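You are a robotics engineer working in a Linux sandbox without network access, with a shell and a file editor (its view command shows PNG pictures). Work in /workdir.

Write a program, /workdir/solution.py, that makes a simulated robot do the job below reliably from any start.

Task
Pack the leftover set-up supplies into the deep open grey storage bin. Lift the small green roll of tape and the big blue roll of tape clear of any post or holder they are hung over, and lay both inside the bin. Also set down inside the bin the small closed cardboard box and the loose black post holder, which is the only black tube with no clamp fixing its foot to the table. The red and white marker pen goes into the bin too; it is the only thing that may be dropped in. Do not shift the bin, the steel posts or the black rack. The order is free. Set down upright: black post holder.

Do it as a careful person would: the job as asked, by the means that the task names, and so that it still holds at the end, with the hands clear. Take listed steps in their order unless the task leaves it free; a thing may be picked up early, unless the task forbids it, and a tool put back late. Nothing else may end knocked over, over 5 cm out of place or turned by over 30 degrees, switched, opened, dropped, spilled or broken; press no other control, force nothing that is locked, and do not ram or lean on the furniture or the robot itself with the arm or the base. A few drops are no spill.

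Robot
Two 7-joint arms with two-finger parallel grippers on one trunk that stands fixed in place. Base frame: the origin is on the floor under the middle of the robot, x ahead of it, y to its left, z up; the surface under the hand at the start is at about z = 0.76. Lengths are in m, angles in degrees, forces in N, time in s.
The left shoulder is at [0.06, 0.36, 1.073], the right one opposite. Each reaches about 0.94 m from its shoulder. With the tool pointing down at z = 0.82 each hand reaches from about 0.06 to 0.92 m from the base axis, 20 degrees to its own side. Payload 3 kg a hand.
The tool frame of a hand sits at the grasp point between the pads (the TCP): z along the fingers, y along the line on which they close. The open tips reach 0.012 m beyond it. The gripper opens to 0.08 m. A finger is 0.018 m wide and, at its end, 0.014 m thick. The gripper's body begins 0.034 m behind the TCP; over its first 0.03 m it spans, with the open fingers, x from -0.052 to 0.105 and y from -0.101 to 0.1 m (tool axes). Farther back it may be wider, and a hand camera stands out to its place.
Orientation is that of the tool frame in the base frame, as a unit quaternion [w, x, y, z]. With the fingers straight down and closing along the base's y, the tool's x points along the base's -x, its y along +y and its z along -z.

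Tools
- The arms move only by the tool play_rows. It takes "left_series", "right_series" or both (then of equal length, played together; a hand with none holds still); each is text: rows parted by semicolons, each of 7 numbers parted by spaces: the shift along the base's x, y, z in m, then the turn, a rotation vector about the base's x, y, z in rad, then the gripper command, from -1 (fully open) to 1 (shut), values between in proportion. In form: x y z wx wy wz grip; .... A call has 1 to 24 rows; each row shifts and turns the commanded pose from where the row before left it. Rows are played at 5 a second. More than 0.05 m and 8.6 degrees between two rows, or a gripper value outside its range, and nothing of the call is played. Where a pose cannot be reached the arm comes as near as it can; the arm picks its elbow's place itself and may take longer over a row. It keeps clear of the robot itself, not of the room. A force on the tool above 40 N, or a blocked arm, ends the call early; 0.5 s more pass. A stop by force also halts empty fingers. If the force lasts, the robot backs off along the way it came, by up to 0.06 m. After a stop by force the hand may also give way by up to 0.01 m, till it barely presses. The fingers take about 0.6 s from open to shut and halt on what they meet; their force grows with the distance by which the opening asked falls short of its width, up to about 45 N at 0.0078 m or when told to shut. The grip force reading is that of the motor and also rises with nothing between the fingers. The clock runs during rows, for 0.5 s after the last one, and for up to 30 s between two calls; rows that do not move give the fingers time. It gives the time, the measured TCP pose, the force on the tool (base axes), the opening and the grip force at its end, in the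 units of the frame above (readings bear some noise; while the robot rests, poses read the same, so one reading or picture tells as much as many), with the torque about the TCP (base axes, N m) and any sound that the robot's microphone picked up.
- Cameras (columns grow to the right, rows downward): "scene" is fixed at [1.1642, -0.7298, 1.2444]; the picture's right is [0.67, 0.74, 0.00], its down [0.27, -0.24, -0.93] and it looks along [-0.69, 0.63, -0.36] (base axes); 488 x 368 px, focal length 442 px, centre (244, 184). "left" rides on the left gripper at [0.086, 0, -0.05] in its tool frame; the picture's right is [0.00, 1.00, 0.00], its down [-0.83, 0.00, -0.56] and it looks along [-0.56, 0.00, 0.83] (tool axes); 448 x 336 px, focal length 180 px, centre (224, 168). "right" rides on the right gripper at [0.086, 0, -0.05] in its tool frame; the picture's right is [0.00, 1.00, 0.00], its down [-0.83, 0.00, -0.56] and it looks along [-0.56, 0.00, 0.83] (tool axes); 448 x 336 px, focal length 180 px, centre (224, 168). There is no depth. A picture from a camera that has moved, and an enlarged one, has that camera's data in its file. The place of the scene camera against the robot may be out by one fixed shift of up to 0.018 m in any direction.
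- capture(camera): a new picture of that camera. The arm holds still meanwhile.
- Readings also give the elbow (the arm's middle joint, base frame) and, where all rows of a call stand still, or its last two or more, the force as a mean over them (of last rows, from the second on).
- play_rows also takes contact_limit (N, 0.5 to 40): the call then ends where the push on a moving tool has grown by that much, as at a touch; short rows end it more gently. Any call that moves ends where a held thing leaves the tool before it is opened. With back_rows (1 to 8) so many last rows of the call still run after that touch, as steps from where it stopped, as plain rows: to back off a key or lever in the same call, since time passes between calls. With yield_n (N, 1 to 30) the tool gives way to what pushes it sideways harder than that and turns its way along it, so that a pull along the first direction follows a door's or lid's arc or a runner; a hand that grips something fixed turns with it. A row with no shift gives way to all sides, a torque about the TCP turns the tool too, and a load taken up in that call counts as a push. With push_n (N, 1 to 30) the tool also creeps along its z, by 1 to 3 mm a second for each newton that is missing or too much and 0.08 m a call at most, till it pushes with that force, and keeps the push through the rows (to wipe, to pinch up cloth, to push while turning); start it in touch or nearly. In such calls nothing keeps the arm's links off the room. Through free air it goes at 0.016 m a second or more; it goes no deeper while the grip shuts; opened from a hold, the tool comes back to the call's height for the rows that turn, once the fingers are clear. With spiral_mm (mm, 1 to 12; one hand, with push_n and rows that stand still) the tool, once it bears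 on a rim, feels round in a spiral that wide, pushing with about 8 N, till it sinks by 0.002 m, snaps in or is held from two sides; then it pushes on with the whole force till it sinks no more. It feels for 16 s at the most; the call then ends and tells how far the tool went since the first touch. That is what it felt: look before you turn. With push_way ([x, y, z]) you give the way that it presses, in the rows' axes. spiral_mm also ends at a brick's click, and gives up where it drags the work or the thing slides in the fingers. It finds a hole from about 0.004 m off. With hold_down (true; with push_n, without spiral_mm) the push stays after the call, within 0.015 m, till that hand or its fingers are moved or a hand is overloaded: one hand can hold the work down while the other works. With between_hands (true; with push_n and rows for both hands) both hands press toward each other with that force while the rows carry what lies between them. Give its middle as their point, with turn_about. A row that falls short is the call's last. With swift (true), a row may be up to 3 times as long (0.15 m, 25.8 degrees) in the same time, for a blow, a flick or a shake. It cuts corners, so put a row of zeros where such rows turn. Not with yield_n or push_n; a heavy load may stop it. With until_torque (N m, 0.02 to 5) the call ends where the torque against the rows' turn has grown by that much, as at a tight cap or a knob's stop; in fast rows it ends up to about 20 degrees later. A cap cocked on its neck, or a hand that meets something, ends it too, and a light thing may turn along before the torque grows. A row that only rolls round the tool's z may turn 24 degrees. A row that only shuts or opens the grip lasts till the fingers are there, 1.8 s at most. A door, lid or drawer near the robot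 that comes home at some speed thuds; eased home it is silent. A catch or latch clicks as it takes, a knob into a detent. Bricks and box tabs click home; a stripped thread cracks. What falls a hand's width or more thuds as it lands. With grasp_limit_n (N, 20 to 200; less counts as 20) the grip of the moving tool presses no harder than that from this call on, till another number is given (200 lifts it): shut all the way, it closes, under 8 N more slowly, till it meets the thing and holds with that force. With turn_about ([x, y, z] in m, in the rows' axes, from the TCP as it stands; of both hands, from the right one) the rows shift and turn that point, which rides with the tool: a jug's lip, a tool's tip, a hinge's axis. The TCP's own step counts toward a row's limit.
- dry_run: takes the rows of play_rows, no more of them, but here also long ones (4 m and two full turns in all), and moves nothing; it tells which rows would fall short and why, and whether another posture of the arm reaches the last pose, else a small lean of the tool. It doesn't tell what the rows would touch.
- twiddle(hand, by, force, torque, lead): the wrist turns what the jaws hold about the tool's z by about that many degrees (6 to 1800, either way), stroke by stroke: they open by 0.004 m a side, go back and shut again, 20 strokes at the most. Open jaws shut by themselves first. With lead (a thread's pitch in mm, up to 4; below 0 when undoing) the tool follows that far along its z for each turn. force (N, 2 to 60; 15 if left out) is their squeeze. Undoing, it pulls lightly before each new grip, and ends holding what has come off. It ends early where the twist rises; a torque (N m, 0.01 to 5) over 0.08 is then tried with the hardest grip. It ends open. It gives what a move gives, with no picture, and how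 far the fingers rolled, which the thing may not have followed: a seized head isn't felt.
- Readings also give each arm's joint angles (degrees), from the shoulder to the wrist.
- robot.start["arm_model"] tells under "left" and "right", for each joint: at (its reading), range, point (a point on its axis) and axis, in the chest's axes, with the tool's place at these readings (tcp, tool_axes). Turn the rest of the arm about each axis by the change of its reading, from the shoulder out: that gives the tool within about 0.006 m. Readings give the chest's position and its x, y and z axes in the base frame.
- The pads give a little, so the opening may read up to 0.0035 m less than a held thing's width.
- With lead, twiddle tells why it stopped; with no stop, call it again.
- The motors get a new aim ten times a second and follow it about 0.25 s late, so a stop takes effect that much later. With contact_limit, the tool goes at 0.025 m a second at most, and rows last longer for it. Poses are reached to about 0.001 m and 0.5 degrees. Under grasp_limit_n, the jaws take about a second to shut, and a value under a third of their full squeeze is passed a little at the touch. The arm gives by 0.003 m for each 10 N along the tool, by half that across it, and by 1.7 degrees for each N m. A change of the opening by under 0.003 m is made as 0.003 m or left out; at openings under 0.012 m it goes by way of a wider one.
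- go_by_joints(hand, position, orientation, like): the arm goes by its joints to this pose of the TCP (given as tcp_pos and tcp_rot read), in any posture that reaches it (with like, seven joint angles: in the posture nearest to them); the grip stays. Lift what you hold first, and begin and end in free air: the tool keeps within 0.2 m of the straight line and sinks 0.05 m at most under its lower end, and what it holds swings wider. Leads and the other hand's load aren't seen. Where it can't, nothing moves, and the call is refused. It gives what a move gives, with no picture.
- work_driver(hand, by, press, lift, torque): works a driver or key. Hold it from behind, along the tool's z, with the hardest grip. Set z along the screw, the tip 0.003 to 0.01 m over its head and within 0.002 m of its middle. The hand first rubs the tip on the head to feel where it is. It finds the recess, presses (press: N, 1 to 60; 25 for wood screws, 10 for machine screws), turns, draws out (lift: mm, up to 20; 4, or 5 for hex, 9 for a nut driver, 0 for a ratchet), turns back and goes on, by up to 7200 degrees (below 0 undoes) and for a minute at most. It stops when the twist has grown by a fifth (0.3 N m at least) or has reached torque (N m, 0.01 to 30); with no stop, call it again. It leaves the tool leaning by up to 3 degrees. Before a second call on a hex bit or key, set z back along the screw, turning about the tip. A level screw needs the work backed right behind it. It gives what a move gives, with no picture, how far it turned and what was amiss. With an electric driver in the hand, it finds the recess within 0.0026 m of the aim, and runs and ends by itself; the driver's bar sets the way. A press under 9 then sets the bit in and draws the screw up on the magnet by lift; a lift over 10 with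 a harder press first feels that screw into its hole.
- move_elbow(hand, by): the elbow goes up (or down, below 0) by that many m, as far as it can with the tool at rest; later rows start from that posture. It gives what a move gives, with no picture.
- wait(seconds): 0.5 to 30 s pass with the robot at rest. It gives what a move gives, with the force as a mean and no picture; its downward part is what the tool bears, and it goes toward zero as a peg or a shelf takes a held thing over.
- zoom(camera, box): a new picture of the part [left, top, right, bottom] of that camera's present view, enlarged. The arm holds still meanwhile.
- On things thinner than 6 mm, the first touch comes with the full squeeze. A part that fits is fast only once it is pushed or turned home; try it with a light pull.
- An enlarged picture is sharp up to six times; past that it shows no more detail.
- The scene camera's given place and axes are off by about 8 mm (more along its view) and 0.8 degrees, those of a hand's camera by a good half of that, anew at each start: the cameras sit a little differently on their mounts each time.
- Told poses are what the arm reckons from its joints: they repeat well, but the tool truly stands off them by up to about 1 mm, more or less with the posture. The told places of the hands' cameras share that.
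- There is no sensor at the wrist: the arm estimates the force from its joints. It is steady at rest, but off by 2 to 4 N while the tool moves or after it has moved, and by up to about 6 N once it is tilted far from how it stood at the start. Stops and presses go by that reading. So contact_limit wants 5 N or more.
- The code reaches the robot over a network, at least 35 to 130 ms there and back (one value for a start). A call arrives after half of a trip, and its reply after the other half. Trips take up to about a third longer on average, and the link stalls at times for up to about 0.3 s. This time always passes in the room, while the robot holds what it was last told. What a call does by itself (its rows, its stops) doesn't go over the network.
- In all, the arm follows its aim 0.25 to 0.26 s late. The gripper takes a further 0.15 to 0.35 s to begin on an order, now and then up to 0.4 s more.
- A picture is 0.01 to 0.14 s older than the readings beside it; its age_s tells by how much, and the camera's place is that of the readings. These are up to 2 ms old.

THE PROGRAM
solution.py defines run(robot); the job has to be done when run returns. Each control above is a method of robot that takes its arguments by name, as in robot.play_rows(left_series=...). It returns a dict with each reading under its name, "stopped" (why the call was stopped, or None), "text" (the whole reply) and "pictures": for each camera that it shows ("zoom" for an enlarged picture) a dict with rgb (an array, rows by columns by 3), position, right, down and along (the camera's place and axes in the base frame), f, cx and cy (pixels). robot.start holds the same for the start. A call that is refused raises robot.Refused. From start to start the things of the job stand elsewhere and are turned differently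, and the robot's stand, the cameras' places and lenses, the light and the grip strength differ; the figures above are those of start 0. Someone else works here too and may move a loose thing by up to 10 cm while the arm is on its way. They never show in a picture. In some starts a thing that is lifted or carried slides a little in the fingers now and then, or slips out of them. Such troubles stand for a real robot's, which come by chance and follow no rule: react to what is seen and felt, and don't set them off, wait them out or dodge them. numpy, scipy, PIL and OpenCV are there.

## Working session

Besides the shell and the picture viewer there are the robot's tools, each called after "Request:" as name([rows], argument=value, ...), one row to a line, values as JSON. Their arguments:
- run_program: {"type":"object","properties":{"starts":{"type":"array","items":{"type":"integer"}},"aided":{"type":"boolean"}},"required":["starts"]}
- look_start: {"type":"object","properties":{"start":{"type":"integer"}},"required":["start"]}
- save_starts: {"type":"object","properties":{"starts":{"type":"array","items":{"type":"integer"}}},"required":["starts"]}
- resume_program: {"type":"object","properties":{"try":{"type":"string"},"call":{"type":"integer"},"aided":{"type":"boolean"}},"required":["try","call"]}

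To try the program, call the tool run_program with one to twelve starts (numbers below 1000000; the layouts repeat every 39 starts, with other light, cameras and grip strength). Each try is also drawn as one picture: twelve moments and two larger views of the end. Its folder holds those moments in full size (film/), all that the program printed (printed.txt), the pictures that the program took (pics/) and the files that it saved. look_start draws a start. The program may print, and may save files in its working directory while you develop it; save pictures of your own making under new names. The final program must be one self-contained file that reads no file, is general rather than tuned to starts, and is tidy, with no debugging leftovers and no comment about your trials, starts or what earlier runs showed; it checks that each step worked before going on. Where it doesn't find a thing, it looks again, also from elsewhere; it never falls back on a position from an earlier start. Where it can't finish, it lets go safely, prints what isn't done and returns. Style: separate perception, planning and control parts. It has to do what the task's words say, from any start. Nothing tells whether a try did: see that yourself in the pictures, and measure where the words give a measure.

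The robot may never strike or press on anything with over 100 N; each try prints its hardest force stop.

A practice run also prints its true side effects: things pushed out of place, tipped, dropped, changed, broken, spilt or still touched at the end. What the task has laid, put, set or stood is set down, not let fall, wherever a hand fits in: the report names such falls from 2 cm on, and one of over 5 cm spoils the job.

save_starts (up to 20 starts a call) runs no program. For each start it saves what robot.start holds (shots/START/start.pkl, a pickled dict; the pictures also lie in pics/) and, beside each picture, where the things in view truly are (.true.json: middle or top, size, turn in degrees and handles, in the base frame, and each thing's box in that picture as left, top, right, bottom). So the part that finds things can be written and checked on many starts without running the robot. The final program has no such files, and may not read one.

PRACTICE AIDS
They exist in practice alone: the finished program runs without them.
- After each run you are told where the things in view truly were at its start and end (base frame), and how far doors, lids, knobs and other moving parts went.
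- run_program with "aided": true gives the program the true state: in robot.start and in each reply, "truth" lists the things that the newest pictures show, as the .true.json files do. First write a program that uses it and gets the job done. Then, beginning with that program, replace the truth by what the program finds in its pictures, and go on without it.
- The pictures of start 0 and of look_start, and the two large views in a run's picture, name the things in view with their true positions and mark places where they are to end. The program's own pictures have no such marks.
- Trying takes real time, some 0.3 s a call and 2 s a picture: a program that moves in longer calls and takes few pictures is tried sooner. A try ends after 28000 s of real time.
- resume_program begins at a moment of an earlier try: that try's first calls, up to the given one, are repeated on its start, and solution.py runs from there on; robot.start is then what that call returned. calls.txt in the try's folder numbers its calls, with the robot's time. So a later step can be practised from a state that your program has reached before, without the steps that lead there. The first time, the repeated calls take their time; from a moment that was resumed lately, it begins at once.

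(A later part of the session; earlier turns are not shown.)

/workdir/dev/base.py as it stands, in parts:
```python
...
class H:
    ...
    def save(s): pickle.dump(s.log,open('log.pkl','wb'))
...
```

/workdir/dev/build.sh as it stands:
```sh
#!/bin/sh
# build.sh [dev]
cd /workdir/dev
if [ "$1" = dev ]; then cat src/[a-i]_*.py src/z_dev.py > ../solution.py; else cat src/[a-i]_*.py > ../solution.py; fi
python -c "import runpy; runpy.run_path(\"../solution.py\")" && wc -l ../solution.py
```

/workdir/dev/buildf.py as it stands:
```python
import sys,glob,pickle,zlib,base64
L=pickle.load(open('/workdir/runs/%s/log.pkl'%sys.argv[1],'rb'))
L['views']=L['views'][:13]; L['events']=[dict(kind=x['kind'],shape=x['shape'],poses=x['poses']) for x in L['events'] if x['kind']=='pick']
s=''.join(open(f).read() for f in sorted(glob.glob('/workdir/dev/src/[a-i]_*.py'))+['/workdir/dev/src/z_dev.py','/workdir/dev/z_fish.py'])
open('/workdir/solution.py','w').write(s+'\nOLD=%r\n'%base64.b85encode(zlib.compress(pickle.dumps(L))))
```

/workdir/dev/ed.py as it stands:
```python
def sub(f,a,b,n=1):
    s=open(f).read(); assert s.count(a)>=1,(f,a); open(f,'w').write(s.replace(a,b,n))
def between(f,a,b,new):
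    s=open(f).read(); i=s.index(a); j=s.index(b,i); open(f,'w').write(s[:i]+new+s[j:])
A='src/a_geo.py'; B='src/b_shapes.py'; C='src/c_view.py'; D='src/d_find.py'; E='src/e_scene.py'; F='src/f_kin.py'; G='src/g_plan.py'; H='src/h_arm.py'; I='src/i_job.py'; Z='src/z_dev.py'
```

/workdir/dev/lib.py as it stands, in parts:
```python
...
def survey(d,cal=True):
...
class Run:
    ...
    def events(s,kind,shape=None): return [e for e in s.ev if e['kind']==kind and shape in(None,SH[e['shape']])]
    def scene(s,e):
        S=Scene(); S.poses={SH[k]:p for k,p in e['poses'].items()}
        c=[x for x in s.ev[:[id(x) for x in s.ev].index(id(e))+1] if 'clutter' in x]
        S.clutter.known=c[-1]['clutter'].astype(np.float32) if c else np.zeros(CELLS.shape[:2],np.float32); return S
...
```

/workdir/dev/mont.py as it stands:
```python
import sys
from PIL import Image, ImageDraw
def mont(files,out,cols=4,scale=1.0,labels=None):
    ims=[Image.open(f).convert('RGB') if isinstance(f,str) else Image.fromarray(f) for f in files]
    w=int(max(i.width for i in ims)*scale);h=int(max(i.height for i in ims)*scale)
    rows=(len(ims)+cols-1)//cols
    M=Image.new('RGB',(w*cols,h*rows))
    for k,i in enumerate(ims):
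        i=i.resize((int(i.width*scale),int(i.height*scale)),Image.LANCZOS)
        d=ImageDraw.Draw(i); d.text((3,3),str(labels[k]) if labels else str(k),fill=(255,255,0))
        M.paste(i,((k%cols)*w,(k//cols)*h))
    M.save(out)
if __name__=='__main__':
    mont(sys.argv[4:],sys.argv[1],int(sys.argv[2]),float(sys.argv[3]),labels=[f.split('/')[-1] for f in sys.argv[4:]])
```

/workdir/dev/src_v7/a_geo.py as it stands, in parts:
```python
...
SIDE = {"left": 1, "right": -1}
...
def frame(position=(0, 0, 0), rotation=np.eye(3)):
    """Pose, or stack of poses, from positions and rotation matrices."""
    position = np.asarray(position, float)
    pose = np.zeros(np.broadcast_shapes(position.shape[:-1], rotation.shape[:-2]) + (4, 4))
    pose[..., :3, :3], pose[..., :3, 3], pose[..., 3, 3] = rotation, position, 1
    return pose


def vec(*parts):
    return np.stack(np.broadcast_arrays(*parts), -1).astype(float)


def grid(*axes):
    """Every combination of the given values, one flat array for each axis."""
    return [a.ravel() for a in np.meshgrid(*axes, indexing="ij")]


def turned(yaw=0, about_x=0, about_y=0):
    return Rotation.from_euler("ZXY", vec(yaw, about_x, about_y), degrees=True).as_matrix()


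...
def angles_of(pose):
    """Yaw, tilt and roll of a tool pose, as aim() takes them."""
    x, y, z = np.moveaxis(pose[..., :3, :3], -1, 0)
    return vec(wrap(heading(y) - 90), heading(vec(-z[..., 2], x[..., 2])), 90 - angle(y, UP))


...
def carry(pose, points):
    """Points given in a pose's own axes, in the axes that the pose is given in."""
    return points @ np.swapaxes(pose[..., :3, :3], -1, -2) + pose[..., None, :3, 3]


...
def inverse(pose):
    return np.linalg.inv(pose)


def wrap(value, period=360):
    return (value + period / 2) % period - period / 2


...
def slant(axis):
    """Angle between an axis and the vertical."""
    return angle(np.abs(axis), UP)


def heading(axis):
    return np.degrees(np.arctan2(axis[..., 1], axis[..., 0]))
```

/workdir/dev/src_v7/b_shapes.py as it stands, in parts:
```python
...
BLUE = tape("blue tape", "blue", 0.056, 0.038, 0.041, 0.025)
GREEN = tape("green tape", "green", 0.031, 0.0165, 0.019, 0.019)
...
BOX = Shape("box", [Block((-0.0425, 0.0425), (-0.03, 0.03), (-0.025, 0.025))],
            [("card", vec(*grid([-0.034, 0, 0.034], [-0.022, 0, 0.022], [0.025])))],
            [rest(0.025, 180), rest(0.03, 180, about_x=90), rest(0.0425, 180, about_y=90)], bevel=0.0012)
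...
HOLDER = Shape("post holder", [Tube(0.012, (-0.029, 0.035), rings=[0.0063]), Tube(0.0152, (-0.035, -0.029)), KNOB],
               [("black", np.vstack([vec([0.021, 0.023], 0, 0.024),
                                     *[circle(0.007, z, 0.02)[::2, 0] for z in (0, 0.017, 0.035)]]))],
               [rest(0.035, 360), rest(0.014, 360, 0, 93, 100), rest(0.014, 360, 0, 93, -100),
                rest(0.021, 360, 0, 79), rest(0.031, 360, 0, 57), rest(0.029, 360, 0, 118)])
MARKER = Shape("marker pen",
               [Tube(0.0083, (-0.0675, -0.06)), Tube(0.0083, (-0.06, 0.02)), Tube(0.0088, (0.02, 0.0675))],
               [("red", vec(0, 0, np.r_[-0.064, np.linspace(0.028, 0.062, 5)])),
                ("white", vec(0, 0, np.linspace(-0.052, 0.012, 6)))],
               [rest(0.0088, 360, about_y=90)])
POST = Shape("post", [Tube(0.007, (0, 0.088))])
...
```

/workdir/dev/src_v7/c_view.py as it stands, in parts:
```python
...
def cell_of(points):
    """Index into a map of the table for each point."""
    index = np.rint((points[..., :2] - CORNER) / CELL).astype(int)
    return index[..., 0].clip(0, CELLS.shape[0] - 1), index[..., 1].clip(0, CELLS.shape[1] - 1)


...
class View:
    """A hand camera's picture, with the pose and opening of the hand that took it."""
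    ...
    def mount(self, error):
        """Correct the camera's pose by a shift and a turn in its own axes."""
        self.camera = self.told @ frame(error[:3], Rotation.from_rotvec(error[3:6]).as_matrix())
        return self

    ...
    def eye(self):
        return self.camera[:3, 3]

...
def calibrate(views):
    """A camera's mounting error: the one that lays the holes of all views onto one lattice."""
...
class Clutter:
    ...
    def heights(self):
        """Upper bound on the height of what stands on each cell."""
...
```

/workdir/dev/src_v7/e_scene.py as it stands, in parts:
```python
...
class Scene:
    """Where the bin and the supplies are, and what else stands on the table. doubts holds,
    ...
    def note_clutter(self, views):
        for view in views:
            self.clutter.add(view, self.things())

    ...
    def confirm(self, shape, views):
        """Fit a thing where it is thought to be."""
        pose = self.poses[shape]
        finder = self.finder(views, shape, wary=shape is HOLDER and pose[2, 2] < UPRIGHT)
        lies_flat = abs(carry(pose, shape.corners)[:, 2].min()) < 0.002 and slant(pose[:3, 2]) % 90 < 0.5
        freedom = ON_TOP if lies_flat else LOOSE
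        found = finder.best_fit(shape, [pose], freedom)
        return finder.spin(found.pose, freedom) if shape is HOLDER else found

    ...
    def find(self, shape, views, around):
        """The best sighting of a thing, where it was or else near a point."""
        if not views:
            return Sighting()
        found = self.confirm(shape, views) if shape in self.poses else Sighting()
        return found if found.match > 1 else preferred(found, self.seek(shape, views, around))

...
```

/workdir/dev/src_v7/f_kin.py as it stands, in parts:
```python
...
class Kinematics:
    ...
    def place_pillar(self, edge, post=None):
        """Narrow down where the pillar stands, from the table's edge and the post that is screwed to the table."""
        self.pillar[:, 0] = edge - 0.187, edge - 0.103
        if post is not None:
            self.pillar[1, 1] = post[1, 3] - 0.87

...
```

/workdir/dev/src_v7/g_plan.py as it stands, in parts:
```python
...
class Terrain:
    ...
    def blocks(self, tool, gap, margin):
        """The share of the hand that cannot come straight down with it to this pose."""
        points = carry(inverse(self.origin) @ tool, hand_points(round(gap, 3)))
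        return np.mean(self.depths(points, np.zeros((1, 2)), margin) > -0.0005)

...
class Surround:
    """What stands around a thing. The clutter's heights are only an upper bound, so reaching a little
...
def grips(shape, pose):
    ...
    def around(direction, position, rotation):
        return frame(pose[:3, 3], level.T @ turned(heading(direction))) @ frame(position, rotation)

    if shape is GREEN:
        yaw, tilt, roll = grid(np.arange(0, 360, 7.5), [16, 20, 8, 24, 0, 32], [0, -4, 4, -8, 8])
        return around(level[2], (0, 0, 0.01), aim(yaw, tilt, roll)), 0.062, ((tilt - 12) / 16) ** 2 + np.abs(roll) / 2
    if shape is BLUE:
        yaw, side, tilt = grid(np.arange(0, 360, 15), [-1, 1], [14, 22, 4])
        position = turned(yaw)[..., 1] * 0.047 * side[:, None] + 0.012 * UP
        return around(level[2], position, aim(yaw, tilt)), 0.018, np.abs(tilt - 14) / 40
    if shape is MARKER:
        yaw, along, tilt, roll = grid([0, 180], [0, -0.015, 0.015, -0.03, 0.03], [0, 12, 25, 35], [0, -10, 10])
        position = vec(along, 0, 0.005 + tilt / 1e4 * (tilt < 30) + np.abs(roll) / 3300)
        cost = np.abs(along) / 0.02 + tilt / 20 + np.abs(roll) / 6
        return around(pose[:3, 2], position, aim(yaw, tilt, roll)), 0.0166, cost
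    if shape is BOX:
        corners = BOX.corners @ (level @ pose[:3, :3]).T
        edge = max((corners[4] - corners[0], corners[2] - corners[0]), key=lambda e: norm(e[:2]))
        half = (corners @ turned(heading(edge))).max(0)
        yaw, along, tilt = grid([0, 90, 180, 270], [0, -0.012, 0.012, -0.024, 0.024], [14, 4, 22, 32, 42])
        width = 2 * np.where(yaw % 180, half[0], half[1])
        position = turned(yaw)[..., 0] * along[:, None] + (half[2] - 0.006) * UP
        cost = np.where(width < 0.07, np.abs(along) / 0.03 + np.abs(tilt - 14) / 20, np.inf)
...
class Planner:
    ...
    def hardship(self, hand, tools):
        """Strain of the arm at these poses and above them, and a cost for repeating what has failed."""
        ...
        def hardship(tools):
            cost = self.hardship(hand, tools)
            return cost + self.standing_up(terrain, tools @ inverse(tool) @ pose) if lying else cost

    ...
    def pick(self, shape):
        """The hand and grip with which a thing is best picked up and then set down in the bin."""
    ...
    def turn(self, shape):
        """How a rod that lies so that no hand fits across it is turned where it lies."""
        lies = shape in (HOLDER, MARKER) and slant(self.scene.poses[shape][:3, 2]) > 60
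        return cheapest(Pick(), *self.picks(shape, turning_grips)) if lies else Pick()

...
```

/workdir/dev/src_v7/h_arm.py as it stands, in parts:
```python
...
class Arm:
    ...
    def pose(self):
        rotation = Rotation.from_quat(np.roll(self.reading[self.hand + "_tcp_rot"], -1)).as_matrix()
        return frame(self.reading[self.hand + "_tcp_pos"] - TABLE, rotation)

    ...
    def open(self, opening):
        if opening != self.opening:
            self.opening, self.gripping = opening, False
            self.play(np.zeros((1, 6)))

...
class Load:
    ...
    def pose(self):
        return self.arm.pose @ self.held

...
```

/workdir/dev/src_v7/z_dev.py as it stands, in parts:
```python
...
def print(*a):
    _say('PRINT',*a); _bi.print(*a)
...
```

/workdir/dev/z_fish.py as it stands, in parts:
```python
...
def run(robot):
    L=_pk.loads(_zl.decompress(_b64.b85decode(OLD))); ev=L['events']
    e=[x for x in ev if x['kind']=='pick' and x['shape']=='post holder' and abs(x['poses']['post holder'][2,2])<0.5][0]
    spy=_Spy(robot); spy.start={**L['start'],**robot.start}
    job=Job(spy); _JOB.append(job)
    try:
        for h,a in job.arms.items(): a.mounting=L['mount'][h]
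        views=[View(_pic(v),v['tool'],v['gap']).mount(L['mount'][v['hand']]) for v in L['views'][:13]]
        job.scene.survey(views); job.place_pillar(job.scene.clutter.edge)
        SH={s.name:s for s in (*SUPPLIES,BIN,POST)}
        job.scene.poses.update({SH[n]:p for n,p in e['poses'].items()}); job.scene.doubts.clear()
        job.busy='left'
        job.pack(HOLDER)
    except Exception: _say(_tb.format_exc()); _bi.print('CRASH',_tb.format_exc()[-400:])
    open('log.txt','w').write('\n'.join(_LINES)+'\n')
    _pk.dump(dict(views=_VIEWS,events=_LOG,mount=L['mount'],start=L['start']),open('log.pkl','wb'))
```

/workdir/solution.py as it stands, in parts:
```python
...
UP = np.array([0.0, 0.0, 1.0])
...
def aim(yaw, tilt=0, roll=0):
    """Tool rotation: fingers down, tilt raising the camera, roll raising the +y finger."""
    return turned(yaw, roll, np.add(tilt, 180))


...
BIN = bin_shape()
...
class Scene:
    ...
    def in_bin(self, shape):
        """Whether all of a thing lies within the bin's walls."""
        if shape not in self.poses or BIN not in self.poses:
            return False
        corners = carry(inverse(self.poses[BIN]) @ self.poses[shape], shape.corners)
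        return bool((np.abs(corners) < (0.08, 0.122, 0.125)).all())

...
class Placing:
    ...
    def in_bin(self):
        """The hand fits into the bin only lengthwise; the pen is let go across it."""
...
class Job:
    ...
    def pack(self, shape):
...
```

```bash
cd /workdir/dev; cat > q34.py <<'E'
from lib import *
from PIL import Image
R=Run('053_start3004'); e=R.events('pick',MARKER)[-1]; S=R.scene(e); S.clutter.edge=0.36
for k in R.K.values(): k.place_pillar(S.poses[POST][0,3]-0.3,S.poses[POST])
P=Planner(S,R.K)
print(S.poses[POST][:3,3].round(3))
S.poses[MARKER]=frame((0.614,0.298,0.0088),turned(-81,0,90))
def show(p): return 'none' if p.hand is None else '%s %.1f %s %s %s'%(p.hand,p.cost,'cramped'*bool(p.cramped),p.tool[:3,3].round(3),angles_of(p.tool).round())
print('pick',show(P.pick(MARKER))); print('turn',show(P.turn(MARKER)))
su=Surround(S,MARKER)
im=cv2.applyColorMap(np.uint8(np.clip(su.suspected.heights[250:650,250:650]/0.15,0,1)*255),cv2.COLORMAP_TURBO)[...,::-1].copy(); im[su.itself.heights[250:650,250:650]>0]=255
Image.fromarray(im[::-1,::-1]).resize((600,600)).save('v/m.png')
for name,g in (('grips',grips),('turn',turning_grips)):
    tools,w,c=g(MARKER,su.pose); w=np.broadcast_to(w,c.shape); h=np.minimum(*[P.hardship(x,tools) for x in SIDE])
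    rows=[(su.known.blocks(t,min(x+.02,.08),.002),su.known.blocks(t,x,.001),su.suspected.blocks(t,min(x+.02,.08),.004),y,*angles_of(t),*t[:3,3]) for t,x,y in zip(tools,w,h) if np.isfinite(y)]
    print(name,len(tools),len(rows)); print(np.array(sorted(rows,key=lambda r:r[0]*3+r[2])[:6]).round(3))
E
python q34.py
```

```text
[0.66 0.28 0.  ]
pick left 6.6  [0.609 0.328 0.015] [99. 12.  0.]
turn left 12.9 cramped [0.614 0.298 0.017] [-56.  -0.   0.]
grips 120 104
[[ 0.000e+00  0.000e+00  0.000e+00  1.121e+00  9.900e+01  0.000e+00
   0.000e+00  6.090e-01  3.280e-01  1.400e-02]
 [ 0.000e+00  0.000e+00  0.000e+00  2.890e-01  9.900e+01  1.200e+01
   0.000e+00  6.090e-01  3.280e-01  1.500e-02]
 [ 0.000e+00  0.000e+00  0.000e+00  0.000e+00  9.900e+01  2.500e+01
   0.000e+00  6.090e-01  3.280e-01  1.600e-02]
 [ 0.000e+00  0.000e+00  2.000e-03  3.320e-01 -8.100e+01 -0.000e+00
   0.000e+00  6.090e-01  3.280e-01  1.400e-02]
 [ 2.000e-03  0.000e+00  2.000e-03  3.010e-01  9.900e+01  2.500e+01
  -1.000e+01  6.090e-01  3.280e-01  1.900e-02]
 [ 2.000e-03  0.000e+00  2.000e-03  0.000e+00  9.900e+01  2.500e+01
   1.000e+01  6.090e-01  3.280e-01  1.900e-02]]
turn 60 46
[[ 0.000e+00  0.000e+00  1.200e-02  7.190e-01  1.240e+02  2.500e+01
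   0.000e+00  6.140e-01  2.980e-01  1.700e-02]
 [ 0.000e+00  0.000e+00  1.300e-02  1.706e+00  1.240e+02  3.500e+01
   0.000e+00  6.140e-01  2.980e-01  1.700e-02]
 [ 3.000e-03  3.000e-03  1.500e-02  2.550e-01 -2.600e+01 -0.000e+00
   0.000e+00  6.140e-01  2.980e-01  1.700e-02]
 [ 0.000e+00  0.000e+00  3.200e-02  2.550e-01 -5.600e+01 -0.000e+00
   0.000e+00  6.140e-01  2.980e-01  1.700e-02]
 [ 7.000e-03  2.000e-03  2.000e-02  2.550e-01 -4.100e+01 -0.000e+00
   0.000e+00  6.140e-01  2.980e-01  1.700e-02]
 [ 3.000e-03  2.000e-03  3.300e-02  0.000e+00 -2.600e+01  1.200e+01
   0.000e+00  6.140e-01  2.980e-01  1.700e-02]]
```

View /workdir/dev/v/m.png

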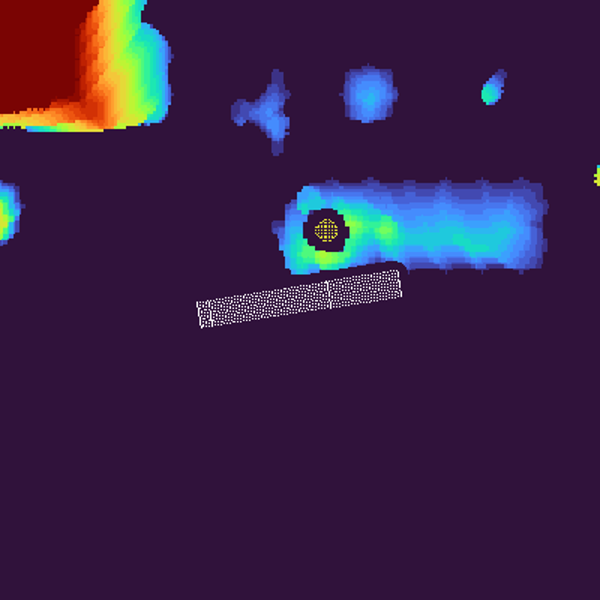

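```bash
cd /workdir/dev; ls ../runs/052_start3004/pics | head -40 | grep png | tr '\n' ' '; cat ../runs/052_start3004/pics/301_left.json | tr -d ' \n' | cut -c1-600; echo; sed -n 34,62p src/c_view.py
```

```text
000_left.png 000_right.png 000_scene.png 012_left.png 014_left.png 016_left.png 019_left.png 021_left.png 023_left.png 033_right.png 038_right.png 043_right.png 049_right.png 054_right.png 058_right.png 062_right.png 065_right.png 073_left.png 075_left.png 079_left.png {"position":[0.6428,0.4411,1.0624],"right":[0.6402,-0.7682,-0.0003],"down":[-0.7376,-0.6148,0.279],"along":[-0.2146,-0.1783,-0.9603],"f":180.5,"cx":224.0,"cy":168.0,"age_s":0.038}



class View:
    """A hand camera's picture, with the pose and opening of the hand that took it."""

    def __init__(self, picture, tool, gap):
        axes = np.stack([picture[key] for key in ("right", "down", "along")], 1)
        self.told = self.camera = frame(picture["position"] - TABLE, Rotation.from_matrix(axes).as_matrix())
        self.focal, self.centre = picture["f"], np.array([picture["cx"], picture["cy"]]) - 0.5
        self.rgb, self.tool, self.gap = np.asarray(picture["rgb"], np.float32), tool, gap
        self.log, self.fields = np.log(self.rgb + 12), {}

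    def mount(self, error):
        """Correct the camera's pose by a shift and a turn in its own axes."""
        self.camera = self.told @ frame(error[:3], Rotation.from_rotvec(error[3:6]).as_matrix())
        return self

    @property
    def eye(self):
        return self.camera[:3, 3]

    def project(self, points):
        local = (points - self.eye) @ self.camera[:3, :3]
        return local[..., :2] * (self.focal / np.maximum(local[..., 2:], 1e-3)) + self.centre

    def cast(self, pixels, height=0.0):
        """Where the rays through these pixels meet a level plane."""
        rays = vec(*((pixels - self.centre) / self.focal).T, 1) @ self.camera[:3, :3].T
        return self.eye + rays * ((height - self.eye[2]) / rays[..., 2:])
```

```bash
cd /workdir/dev; cat > q35.py <<'E'
from lib import *
import json
from PIL import Image
R=Run('053_start3004'); d='/workdir/runs/052_start3004/pics/'
rel={h:next(inverse(v['told'])@v['tool'] for v in R.L['views'] if v['hand']==h) for h in SIDE}
def V(name,gap=0.08):
    h=name.split('_')[1]; p={k:np.array(v) for k,v in json.load(open(d+name+'.json')).items()}; p['rgb']=np.array(Image.open(d+name+'.png').convert('RGB'))
    v=View(p,np.eye(4),gap); v.tool=v.told@rel[h]; return v
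names=[os.path.basename(f)[:-4] for f in sorted(glob.glob(d+'*.png')) if 'scene' not in f]
sv={h:[V(n) for n in names[:13] if h in n] for h in SIDE}; cal={h:calibrate(sv[h]) for h in SIDE}
S=Scene(); S.survey(sv['left']+sv['right'])
for k in R.K.values(): k.place_pillar(S.clutter.edge,S.poses[POST])
P=Planner(S,R.K)
end=R.scene(R.events('pick',MARKER)[-1]).poses
for s in (GREEN,HOLDER,BLUE,BOX): S.poses[s]=end[s]
def show(p): return 'none' if p.hand is None else '%s %.1f %s %s %s'%(p.hand,p.cost,'cramped'*bool(p.cramped),p.tool[:3,3].round(4),angles_of(p.tool).round())
pt=S.poses[MARKER][:3,3]
for i in (-9,-6,-3):
    views=[V(n).mount(cal['left']) for n in names[i:][:3]]
    f=S.find(MARKER,views,pt); print(names[i],round(f.match,2),f.pose[:3,3].round(4),f.pose[:3,2].round(3),'low',carry(f.pose,MARKER.corners)[:,2].min().round(4))
    S.poses[MARKER]=f.pose; pt=f.pose[:3,3]
    if i>-9:
        S.note_clutter(views); print('  pick',show(P.pick(MARKER)),'| turn',show(P.turn(MARKER)))
pickle.dump((S.poses[MARKER],),open('v/q35.pkl','wb'))
E
python q35.py
```

```text
301_left 1.18 [0.6137 0.2987 0.0088] [ 0.164 -0.986  0.   ] low 0.0
309_left 1.16 [0.613  0.299  0.0078] [ 0.169 -0.985  0.028] low -0.0024
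  pick none | turn left 13.0 cramped [0.613  0.299  0.0158] [-55.  -0.   0.]
317_left 1.17 [0.613  0.2989 0.0077] [ 0.171 -0.985  0.027] low -0.0024
  pick none | turn left 13.1 cramped [0.613  0.2989 0.0157] [-55.  -0.   0.]
```

```bash
cd /workdir/dev; grep -n "^def slant" -A4 src/a_geo.py; grep -n "^def wrap" -A3 src/a_geo.py; sed -i 's/^    S.poses\[MARKER\]=f.pose; pt/    print("   slant",repr(slant(f.pose[:3,2])),carry(f.pose,MARKER.corners)[:,2].min()); S.poses[MARKER]=f.pose; pt/' q35.py; python q35.py | head -2
```

```text
117:def slant(axis):
118-    """Angle between an axis and the vertical."""
119-    return angle(np.abs(axis), UP)
120-
121-
97:def wrap(value, period=360):
98-    return (value + period / 2) % period - period / 2
99-
100-
301_left 1.18 [0.6137 0.2987 0.0088] [ 0.164 -0.986  0.   ] low 0.0
   slant np.float64(89.99999999999999) 5.204170427930421e-18
```

```bash
cd /workdir/dev; grep -n "% 90\|% 180\|% 360" src/[a-i]_*.py | cut -c1-150; python - <<'E'
from ed import *
sub(E,"""        lies_flat = abs(carry(pose, shape.corners)[:, 2].min()) < 0.002 and slant(pose[:3, 2]) % 90 < 0.5
""","""        lies_flat = abs(carry(pose, shape.corners)[:, 2].min()) < 0.002 and abs(wrap(slant(pose[:3, 2]), 90)) < 0.5
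""")
between(G,"        yaw, along, tilt, roll = grid([0, 180], [0, -0.015","        return around(pose[:3, 2], position","""        yaw, along, tilt, roll, above = grid([0, 180], [0, -0.015, 0.015, -0.03, 0.03, -0.045, 0.045],
                                             [0, 12, 25, 35], [0, -10, 10], [0, 0.003])
        position = vec(along, 0, 0.005 + above + tilt / 1e4 * (tilt < 30) + np.abs(roll) / 3300)
        cost = np.abs(along) / 0.02 + tilt / 20 + np.abs(roll) / 6 + above / 0.001 * (1 + np.abs(roll) / 5)
""")
E
python q35.py; cat > q36.py <<'E'
from lib import *
R=Run('053_start3004'); e=R.events('pick',MARKER)[-1]; S=R.scene(e); S.clutter.edge=0.36
for k in R.K.values(): k.place_pillar(S.poses[POST][0,3]-0.3,S.poses[POST])
P=Planner(S,R.K)
S.poses[MARKER]=pickle.load(open('v/q35.pkl','rb'))[0]@np.eye(4)
S.poses[MARKER]=frame((0.613,0.299,0.0077),turned(-80,0,88.4)); p=P.pick(MARKER); print('sunk pose',p.hand,round(p.cost,1),p.tool is not None and p.tool[:3,3].round(4))
rng=np.random.default_rng(1); H=S.clutter.heights(); n=0; res=[]
t=time.time()
while n<60:
    pose=frame((rng.uniform(.56,.76),rng.uniform(.2,.42),0.0088),turned(rng.uniform(0,360),0,90))
    pts=carry(pose,MARKER.probes)
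    if H[cell_of(pts)].max()>0.012: continue
    n+=1; S.poses[MARKER]=pose; p=P.pick(MARKER); tu=P.turn(MARKER) if p.cramped else None
    res.append('ok' if not p.cramped else 'turn' if not tu.cramped else 'cramped' if p.hand else 'none')
    if res[-1] in('none','cramped'): print(res[-1],pose[:2,3].round(3),round(float(heading(pose[:3,2]))),round(p.cost,1))
import collections; print(collections.Counter(res),time.time()-t)
E
python q36.py
```

```text
src/e_scene.py:86:        lies_flat = abs(carry(pose, shape.corners)[:, 2].min()) < 0.002 and slant(pose[:3, 2]) % 90 < 0.5
src/g_plan.py:112:        width = 2 * np.where(yaw % 180, half[0], half[1])
src/g_plan.py:119:    over_knob = yaw % 180 == 90
301_left 1.18 [0.6137 0.2987 0.0088] [ 0.164 -0.986  0.   ] low 0.0
   slant np.float64(89.99999999999999) 5.204170427930421e-18
309_left 1.16 [0.6129 0.2987 0.0088] [ 0.173 -0.985  0.   ] low 0.0
   slant np.float64(89.99999999999999) 5.204170427930421e-18
  pick left 6.6  [0.6051 0.343  0.015 ] [100.  12.   0.] | turn left 13.0 cramped [0.6129 0.2987 0.0168] [-55.  -0.   0.]
317_left 1.15 [0.613  0.2984 0.0088] [ 0.174 -0.985  0.   ] low 0.0
   slant np.float64(89.99999999999999) 6.938893903907228e-18
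  pick left 6.6  [0.6052 0.3427 0.015 ] [100.  12.   0.] | turn left 13.0 cramped [0.613  0.2984 0.0168] [-55.  -0.   0.]
sunk pose left 8.8 [0.6077 0.3288 0.0161]
cramped [0.601 0.258] -90 15.6
cramped [0.618 0.221] -93 14.9
cramped [0.721 0.373] -30 18.1
cramped [0.689 0.408] 126 18.2
cramped [0.703 0.412] -85 16.1
cramped [0.738 0.361] 147 18.6
Counter({'ok': 52, 'cramped': 6, 'turn': 2}) 47.28929305076599
```

```bash
cd /workdir/dev; python - <<'E'
from ed import *
sub(G,"""grid([0, 180], [0, -0.015, 0.015, -0.03, 0.03, -0.045, 0.045],
""","""grid([0, 180], [0, -0.015, 0.015, -0.03, 0.03],
""")
E
python q35.py | grep pick; python q36.py
```

```text
  pick left 7.2  [0.6077 0.3282 0.015 ] [100.  12.   0.] | turn left 13.0 cramped [0.6129 0.2987 0.0168] [-55.  -0.   0.]
  pick left 7.2  [0.6078 0.3279 0.015 ] [100.  12.   0.] | turn left 13.0 cramped [0.613  0.2984 0.0168] [-55.  -0.   0.]
sunk pose left 8.8 [0.6077 0.3288 0.0161]
cramped [0.601 0.258] -90 15.6
cramped [0.717 0.242] -71 14.8
cramped [0.598 0.286] 83 15.9
cramped [0.618 0.221] -93 14.9
cramped [0.721 0.373] -30 18.5
cramped [0.689 0.408] 126 18.2
cramped [0.703 0.412] -85 16.7
cramped [0.738 0.361] 147 18.7
Counter({'ok': 44, 'cramped': 8, 'turn': 8}) 42.82756161689758
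```

```bash
cd /workdir/dev; python - <<'E'
from ed import *
sub(G,"""grid([0, 180], [0, -0.015, 0.015, -0.03, 0.03],
""","""grid([0, 180], [0, -0.015, 0.015, -0.03, 0.03, -0.045, 0.045],
""")
sub(G,"cost = np.abs(along) / 0.02 + tilt / 20 + np.abs(roll) / 6 + above / 0.001 * (1 + np.abs(roll) / 5)","cost = np.abs(along) / 0.02 + 2 * (np.abs(along) > 0.04) + tilt / 20 + np.abs(roll) / 6 + above / 0.001")
E
cat > q37.py <<'E'
from lib import *
R=Run('053_start3004'); e=R.events('pick',MARKER)[-1]; S=R.scene(e); S.clutter.edge=0.36
for k in R.K.values(): k.place_pillar(S.poses[POST][0,3]-0.3,S.poses[POST])
P=Planner(S,R.K); pose=S.poses[MARKER]; B=inverse(S.poses[BIN])
for along in (0,0.03,-0.03,0.045,-0.045):
    tool=frame(pose[:3,3]+along*pose[:3,2]+0.006*UP,aim(heading(pose[:3,2])+180,12)); o=P.in_bin('left',MARKER,pose,tool,0.0166)
    print(along,round(o.cost,1),(B@o.tool)[:3,3].round(3),angles_of(B@o.tool).round(),'pen at',(B@o.tool@inverse(tool)@pose)[:3,3].round(3),'rest',(B@o.rest)[:3,3].round(3))
E
python q37.py; python q35.py | grep pick; python q36.py | tail -1; ./build.sh; awk 'length>120' ../solution.py; diff final_v7.py ../solution.py
```

```text
0 3.0 [-0.     0.038  0.098] [84. 11.  0.] pen at [0.    0.038 0.092] rest [0.    0.038 0.062]
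0.03 3.0 [-0.003  0.008  0.098] [84. 11.  0.] pen at [-0.     0.038  0.092] rest [0.    0.038 0.062]
-0.03 3.0 [0.005 0.066 0.094] [79.  1.  0.] pen at [0.    0.038 0.083] rest [0.    0.038 0.06 ]
0.045 3.0 [-0.005 -0.007  0.098] [84. 11.  0.] pen at [0.    0.038 0.092] rest [0.    0.038 0.062]
-0.045 2.9 [-0.002  0.081  0.094] [92.  1.  0.] pen at [-0.     0.038  0.08 ] rest [0.    0.038 0.063]
  pick left 7.2  [0.6077 0.3282 0.015 ] [100.  12.   0.] | turn left 13.0 cramped [0.6129 0.2987 0.0168] [-55.  -0.   0.]
  pick left 7.2  [0.6078 0.3279 0.015 ] [100.  12.   0.] | turn left 13.0 cramped [0.613  0.2984 0.0168] [-55.  -0.   0.]
Counter({'ok': 52, 'cramped': 6, 'turn': 2}) 40.121479511260986
1900 ../solution.py
859c859
<         lies_flat = abs(carry(pose, shape.corners)[:, 2].min()) < 0.002 and slant(pose[:3, 2]) % 90 < 0.5
---
>         lies_flat = abs(carry(pose, shape.corners)[:, 2].min()) < 0.002 and abs(wrap(slant(pose[:3, 2]), 90)) < 0.5
1174,1176c1174,1177
<         yaw, along, tilt, roll = grid([0, 180], [0, -0.015, 0.015, -0.03, 0.03], [0, 12, 25, 35], [0, -10, 10])
<         position = vec(along, 0, 0.005 + tilt / 1e4 * (tilt < 30) + np.abs(roll) / 3300)
<         cost = np.abs(along) / 0.02 + tilt / 20 + np.abs(roll) / 6
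---
>         yaw, along, tilt, roll, above = grid([0, 180], [0, -0.015, 0.015, -0.03, 0.03, -0.045, 0.045],
>                                              [0, 12, 25, 35], [0, -10, 10], [0, 0.003])
>         position = vec(along, 0, 0.005 + above + tilt / 1e4 * (tilt < 30) + np.abs(roll) / 3300)
>         cost = np.abs(along) / 0.02 + 2 * (np.abs(along) > 0.04) + tilt / 20 + np.abs(roll) / 6 + above / 0.001
```

```bash
cd /workdir/dev; cp ../solution.py final_v8.py; cp -r src src_v8
python buildf.py 053_start3004; python - <<'E'
s=open('/workdir/solution.py').read()
s=s.replace("e=[x for x in ev if x['kind']=='pick' and x['shape']=='post holder' and abs(x['poses']['post holder'][2,2])<0.5][0]","e=[x for x in ev if x['kind']=='pick' and x['shape']=='marker pen'][0]").replace("job.pack(HOLDER)","job.arms['left'].opening=0.0366; job.pack(MARKER)")
open('/workdir/solution.py','w').write(s)
E
```

```text
(no output)
```

Request:
resume_program(try="052_start3004", call=260, aided=false)

```text
start 3004: the program ran to its end; ended at 549 s after 53 calls; force stops 0; side effects: none; picture: runs/054_start3004/film.png
truly, at the start (base frame, m): masking tape middle [0.52, 0.083, 0.772], turned -90.0 degrees; parts bin top [0.482, -0.167, 0.764], turned -162.0 degrees; short screw box middle [0.426, -0.465, 0.785], turned 137.0 degrees; insulating tape middle [0.66, 0.285, 0.784], turned -90.0 degrees; tall post holder middle [0.515, 0.1, 0.795], turned -90.0 degrees; marker pen middle [0.541, 0.356, 0.769], turned -95.0 degrees; parts bin middle [0.482, -0.167, 0.822], turned -162.0 degrees; upper mirror knob middle [0.667, 0.068, 0.862], turned to 0.0 degrees (shut 0.0, open 120.0); long optical post middle [0.66, 0.279, 0.803], turned -90.0 degrees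; beam shutter middle [0.71, -0.392, 0.865], slid to 0.0 (shut 0.0, open 0.025); short optical post middle [0.66, 0.24, 0.791], turned -90.0 degrees; lower mirror knob middle [0.691, 0.092, 0.828], turned to 0.0 degrees (shut 0.0, open 120.0); filter wheel middle [0.734, -0.318, 0.845], turned to 0.0 degrees (shut 0.0, open 270.0); post rack middle [0.66, 0.22, 0.773], turned -90.0 degrees; medium optical post middle [0.75, 0.17, 0.79], turned -90.0 degrees; freshly glued mirror middle [0.75, 0.25, 0.768], turned -80.0 degrees
truly, at the end (base frame, m): masking tape middle [0.485, -0.202, 0.776], turned -74.0 degrees; parts bin top [0.482, -0.167, 0.764], turned -162.0 degrees; short screw box middle [0.481, -0.106, 0.789], turned 12.0 degrees; insulating tape middle [0.485, -0.204, 0.773], turned -136.0 degrees; tall post holder middle [0.421, -0.121, 0.799], turned -154.0 degrees; marker pen middle [0.495, -0.206, 0.799], turned 95.0 degrees; parts bin middle [0.482, -0.167, 0.822], turned -162.0 degrees; waveplate lever middle [0.714, -0.128, 0.854], turned to -0.0 degrees (shut 0.0, open 46.0); hex key middle [0.635, -0.24, 0.762], turned -90.0 degrees; filter wheel middle [0.734, -0.318, 0.845], turned to 0.0 degrees (shut 0.0, open 270.0); beam shutter middle [0.71, -0.392, 0.865], slid to 0.0 (shut 0.0, open 0.025); cured mirror middle [0.633, -0.1, 0.768], turned -98.0 degrees; upper mirror knob middle [0.667, 0.068, 0.862], turned to 0.0 degrees (shut 0.0, open 120.0); beam block on its post middle [0.87, -0.31, 0.825], turned 0.0 degrees; lower mirror knob middle [0.691, 0.092, 0.828], turned to 0.0 degrees (shut 0.0, open 120.0); red filter on its post middle [0.87, -0.385, 0.822], turned 0.0 degrees
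truly, parts that move: upper mirror knob turns from 0 (shut) to 120 (open) degrees: 0 at the start, 0 to 0 on the way, 0 at the end; beam shutter slides from 0 (shut) to 25 (open) mm: 0 at the start, 0 to 0 on the way, 0 at the end; lower mirror knob turns from 0 (shut) to 120 (open) degrees: 0 at the start, 0 to 0 on the way, 0 at the end; filter wheel turns from 0 (shut) to 270 (open) degrees: 0 at the start, 0 to 0 on the way, 0 at the end; waveplate lever turns from 0 (shut) to 46 (open) degrees: -0 at the start, -0 to -0 on the way, -0 at the end; laser key switch turns from 0 (shut) to 90 (open) degrees: 0 at the start, 0 to 0 on the way, 0 at the end
```

```bash
cd /workdir/dev; ./build.sh; cmp ../solution.py final_v8.py && echo restored; grep -v "search\|confirm\|as was asked" ../runs/054_start3004/log.txt | tail -12 | cut -c1-170
```

```text
1900 ../solution.py
restored
[ 11 476s  32c]    SEEK marker pen [0, 1, 2] 1.19 [0.614, 0.299, 0.009] 
[ 18 488s  34c] PICK marker pen left 7.2  [0.608, 0.328, 0.015] [100.0, 12.0, 0.0] w 0.0166 op 0.037
[ 30 512s  34c]    shut 0.0158 34.2
[ 35 520s  35c]    in_hand marker pen 8 1.10/1.12 moved [-0.0, -0.9, -2.3] [1.0, -1.0, 1.0] gap 0.0158 
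[ 35 520s  35c] PLACE marker pen 3.0 tool [0.006, 0.065, 0.094] [77.0, 1.0, 0.0] rest [0.0, 0.038, 0.057] fall 26 over 53
[ 39 527s  36c]    in_hand marker pen 9 1.14/1.11 moved [1.7, 1.5, 1.9] [-0.0, 0.0, -0.0] gap 0.0158 
[ 53 549s  40c] SETTLED marker pen [10, 11, 12] 1.10 [-0.001, 0.041, 0.038]  doubts []
```

```bash
cd /workdir/dev; cmp ../solution.py final_v8.py && echo "solution.py is the clean v8"
```

```text
solution.py is the clean v8
```

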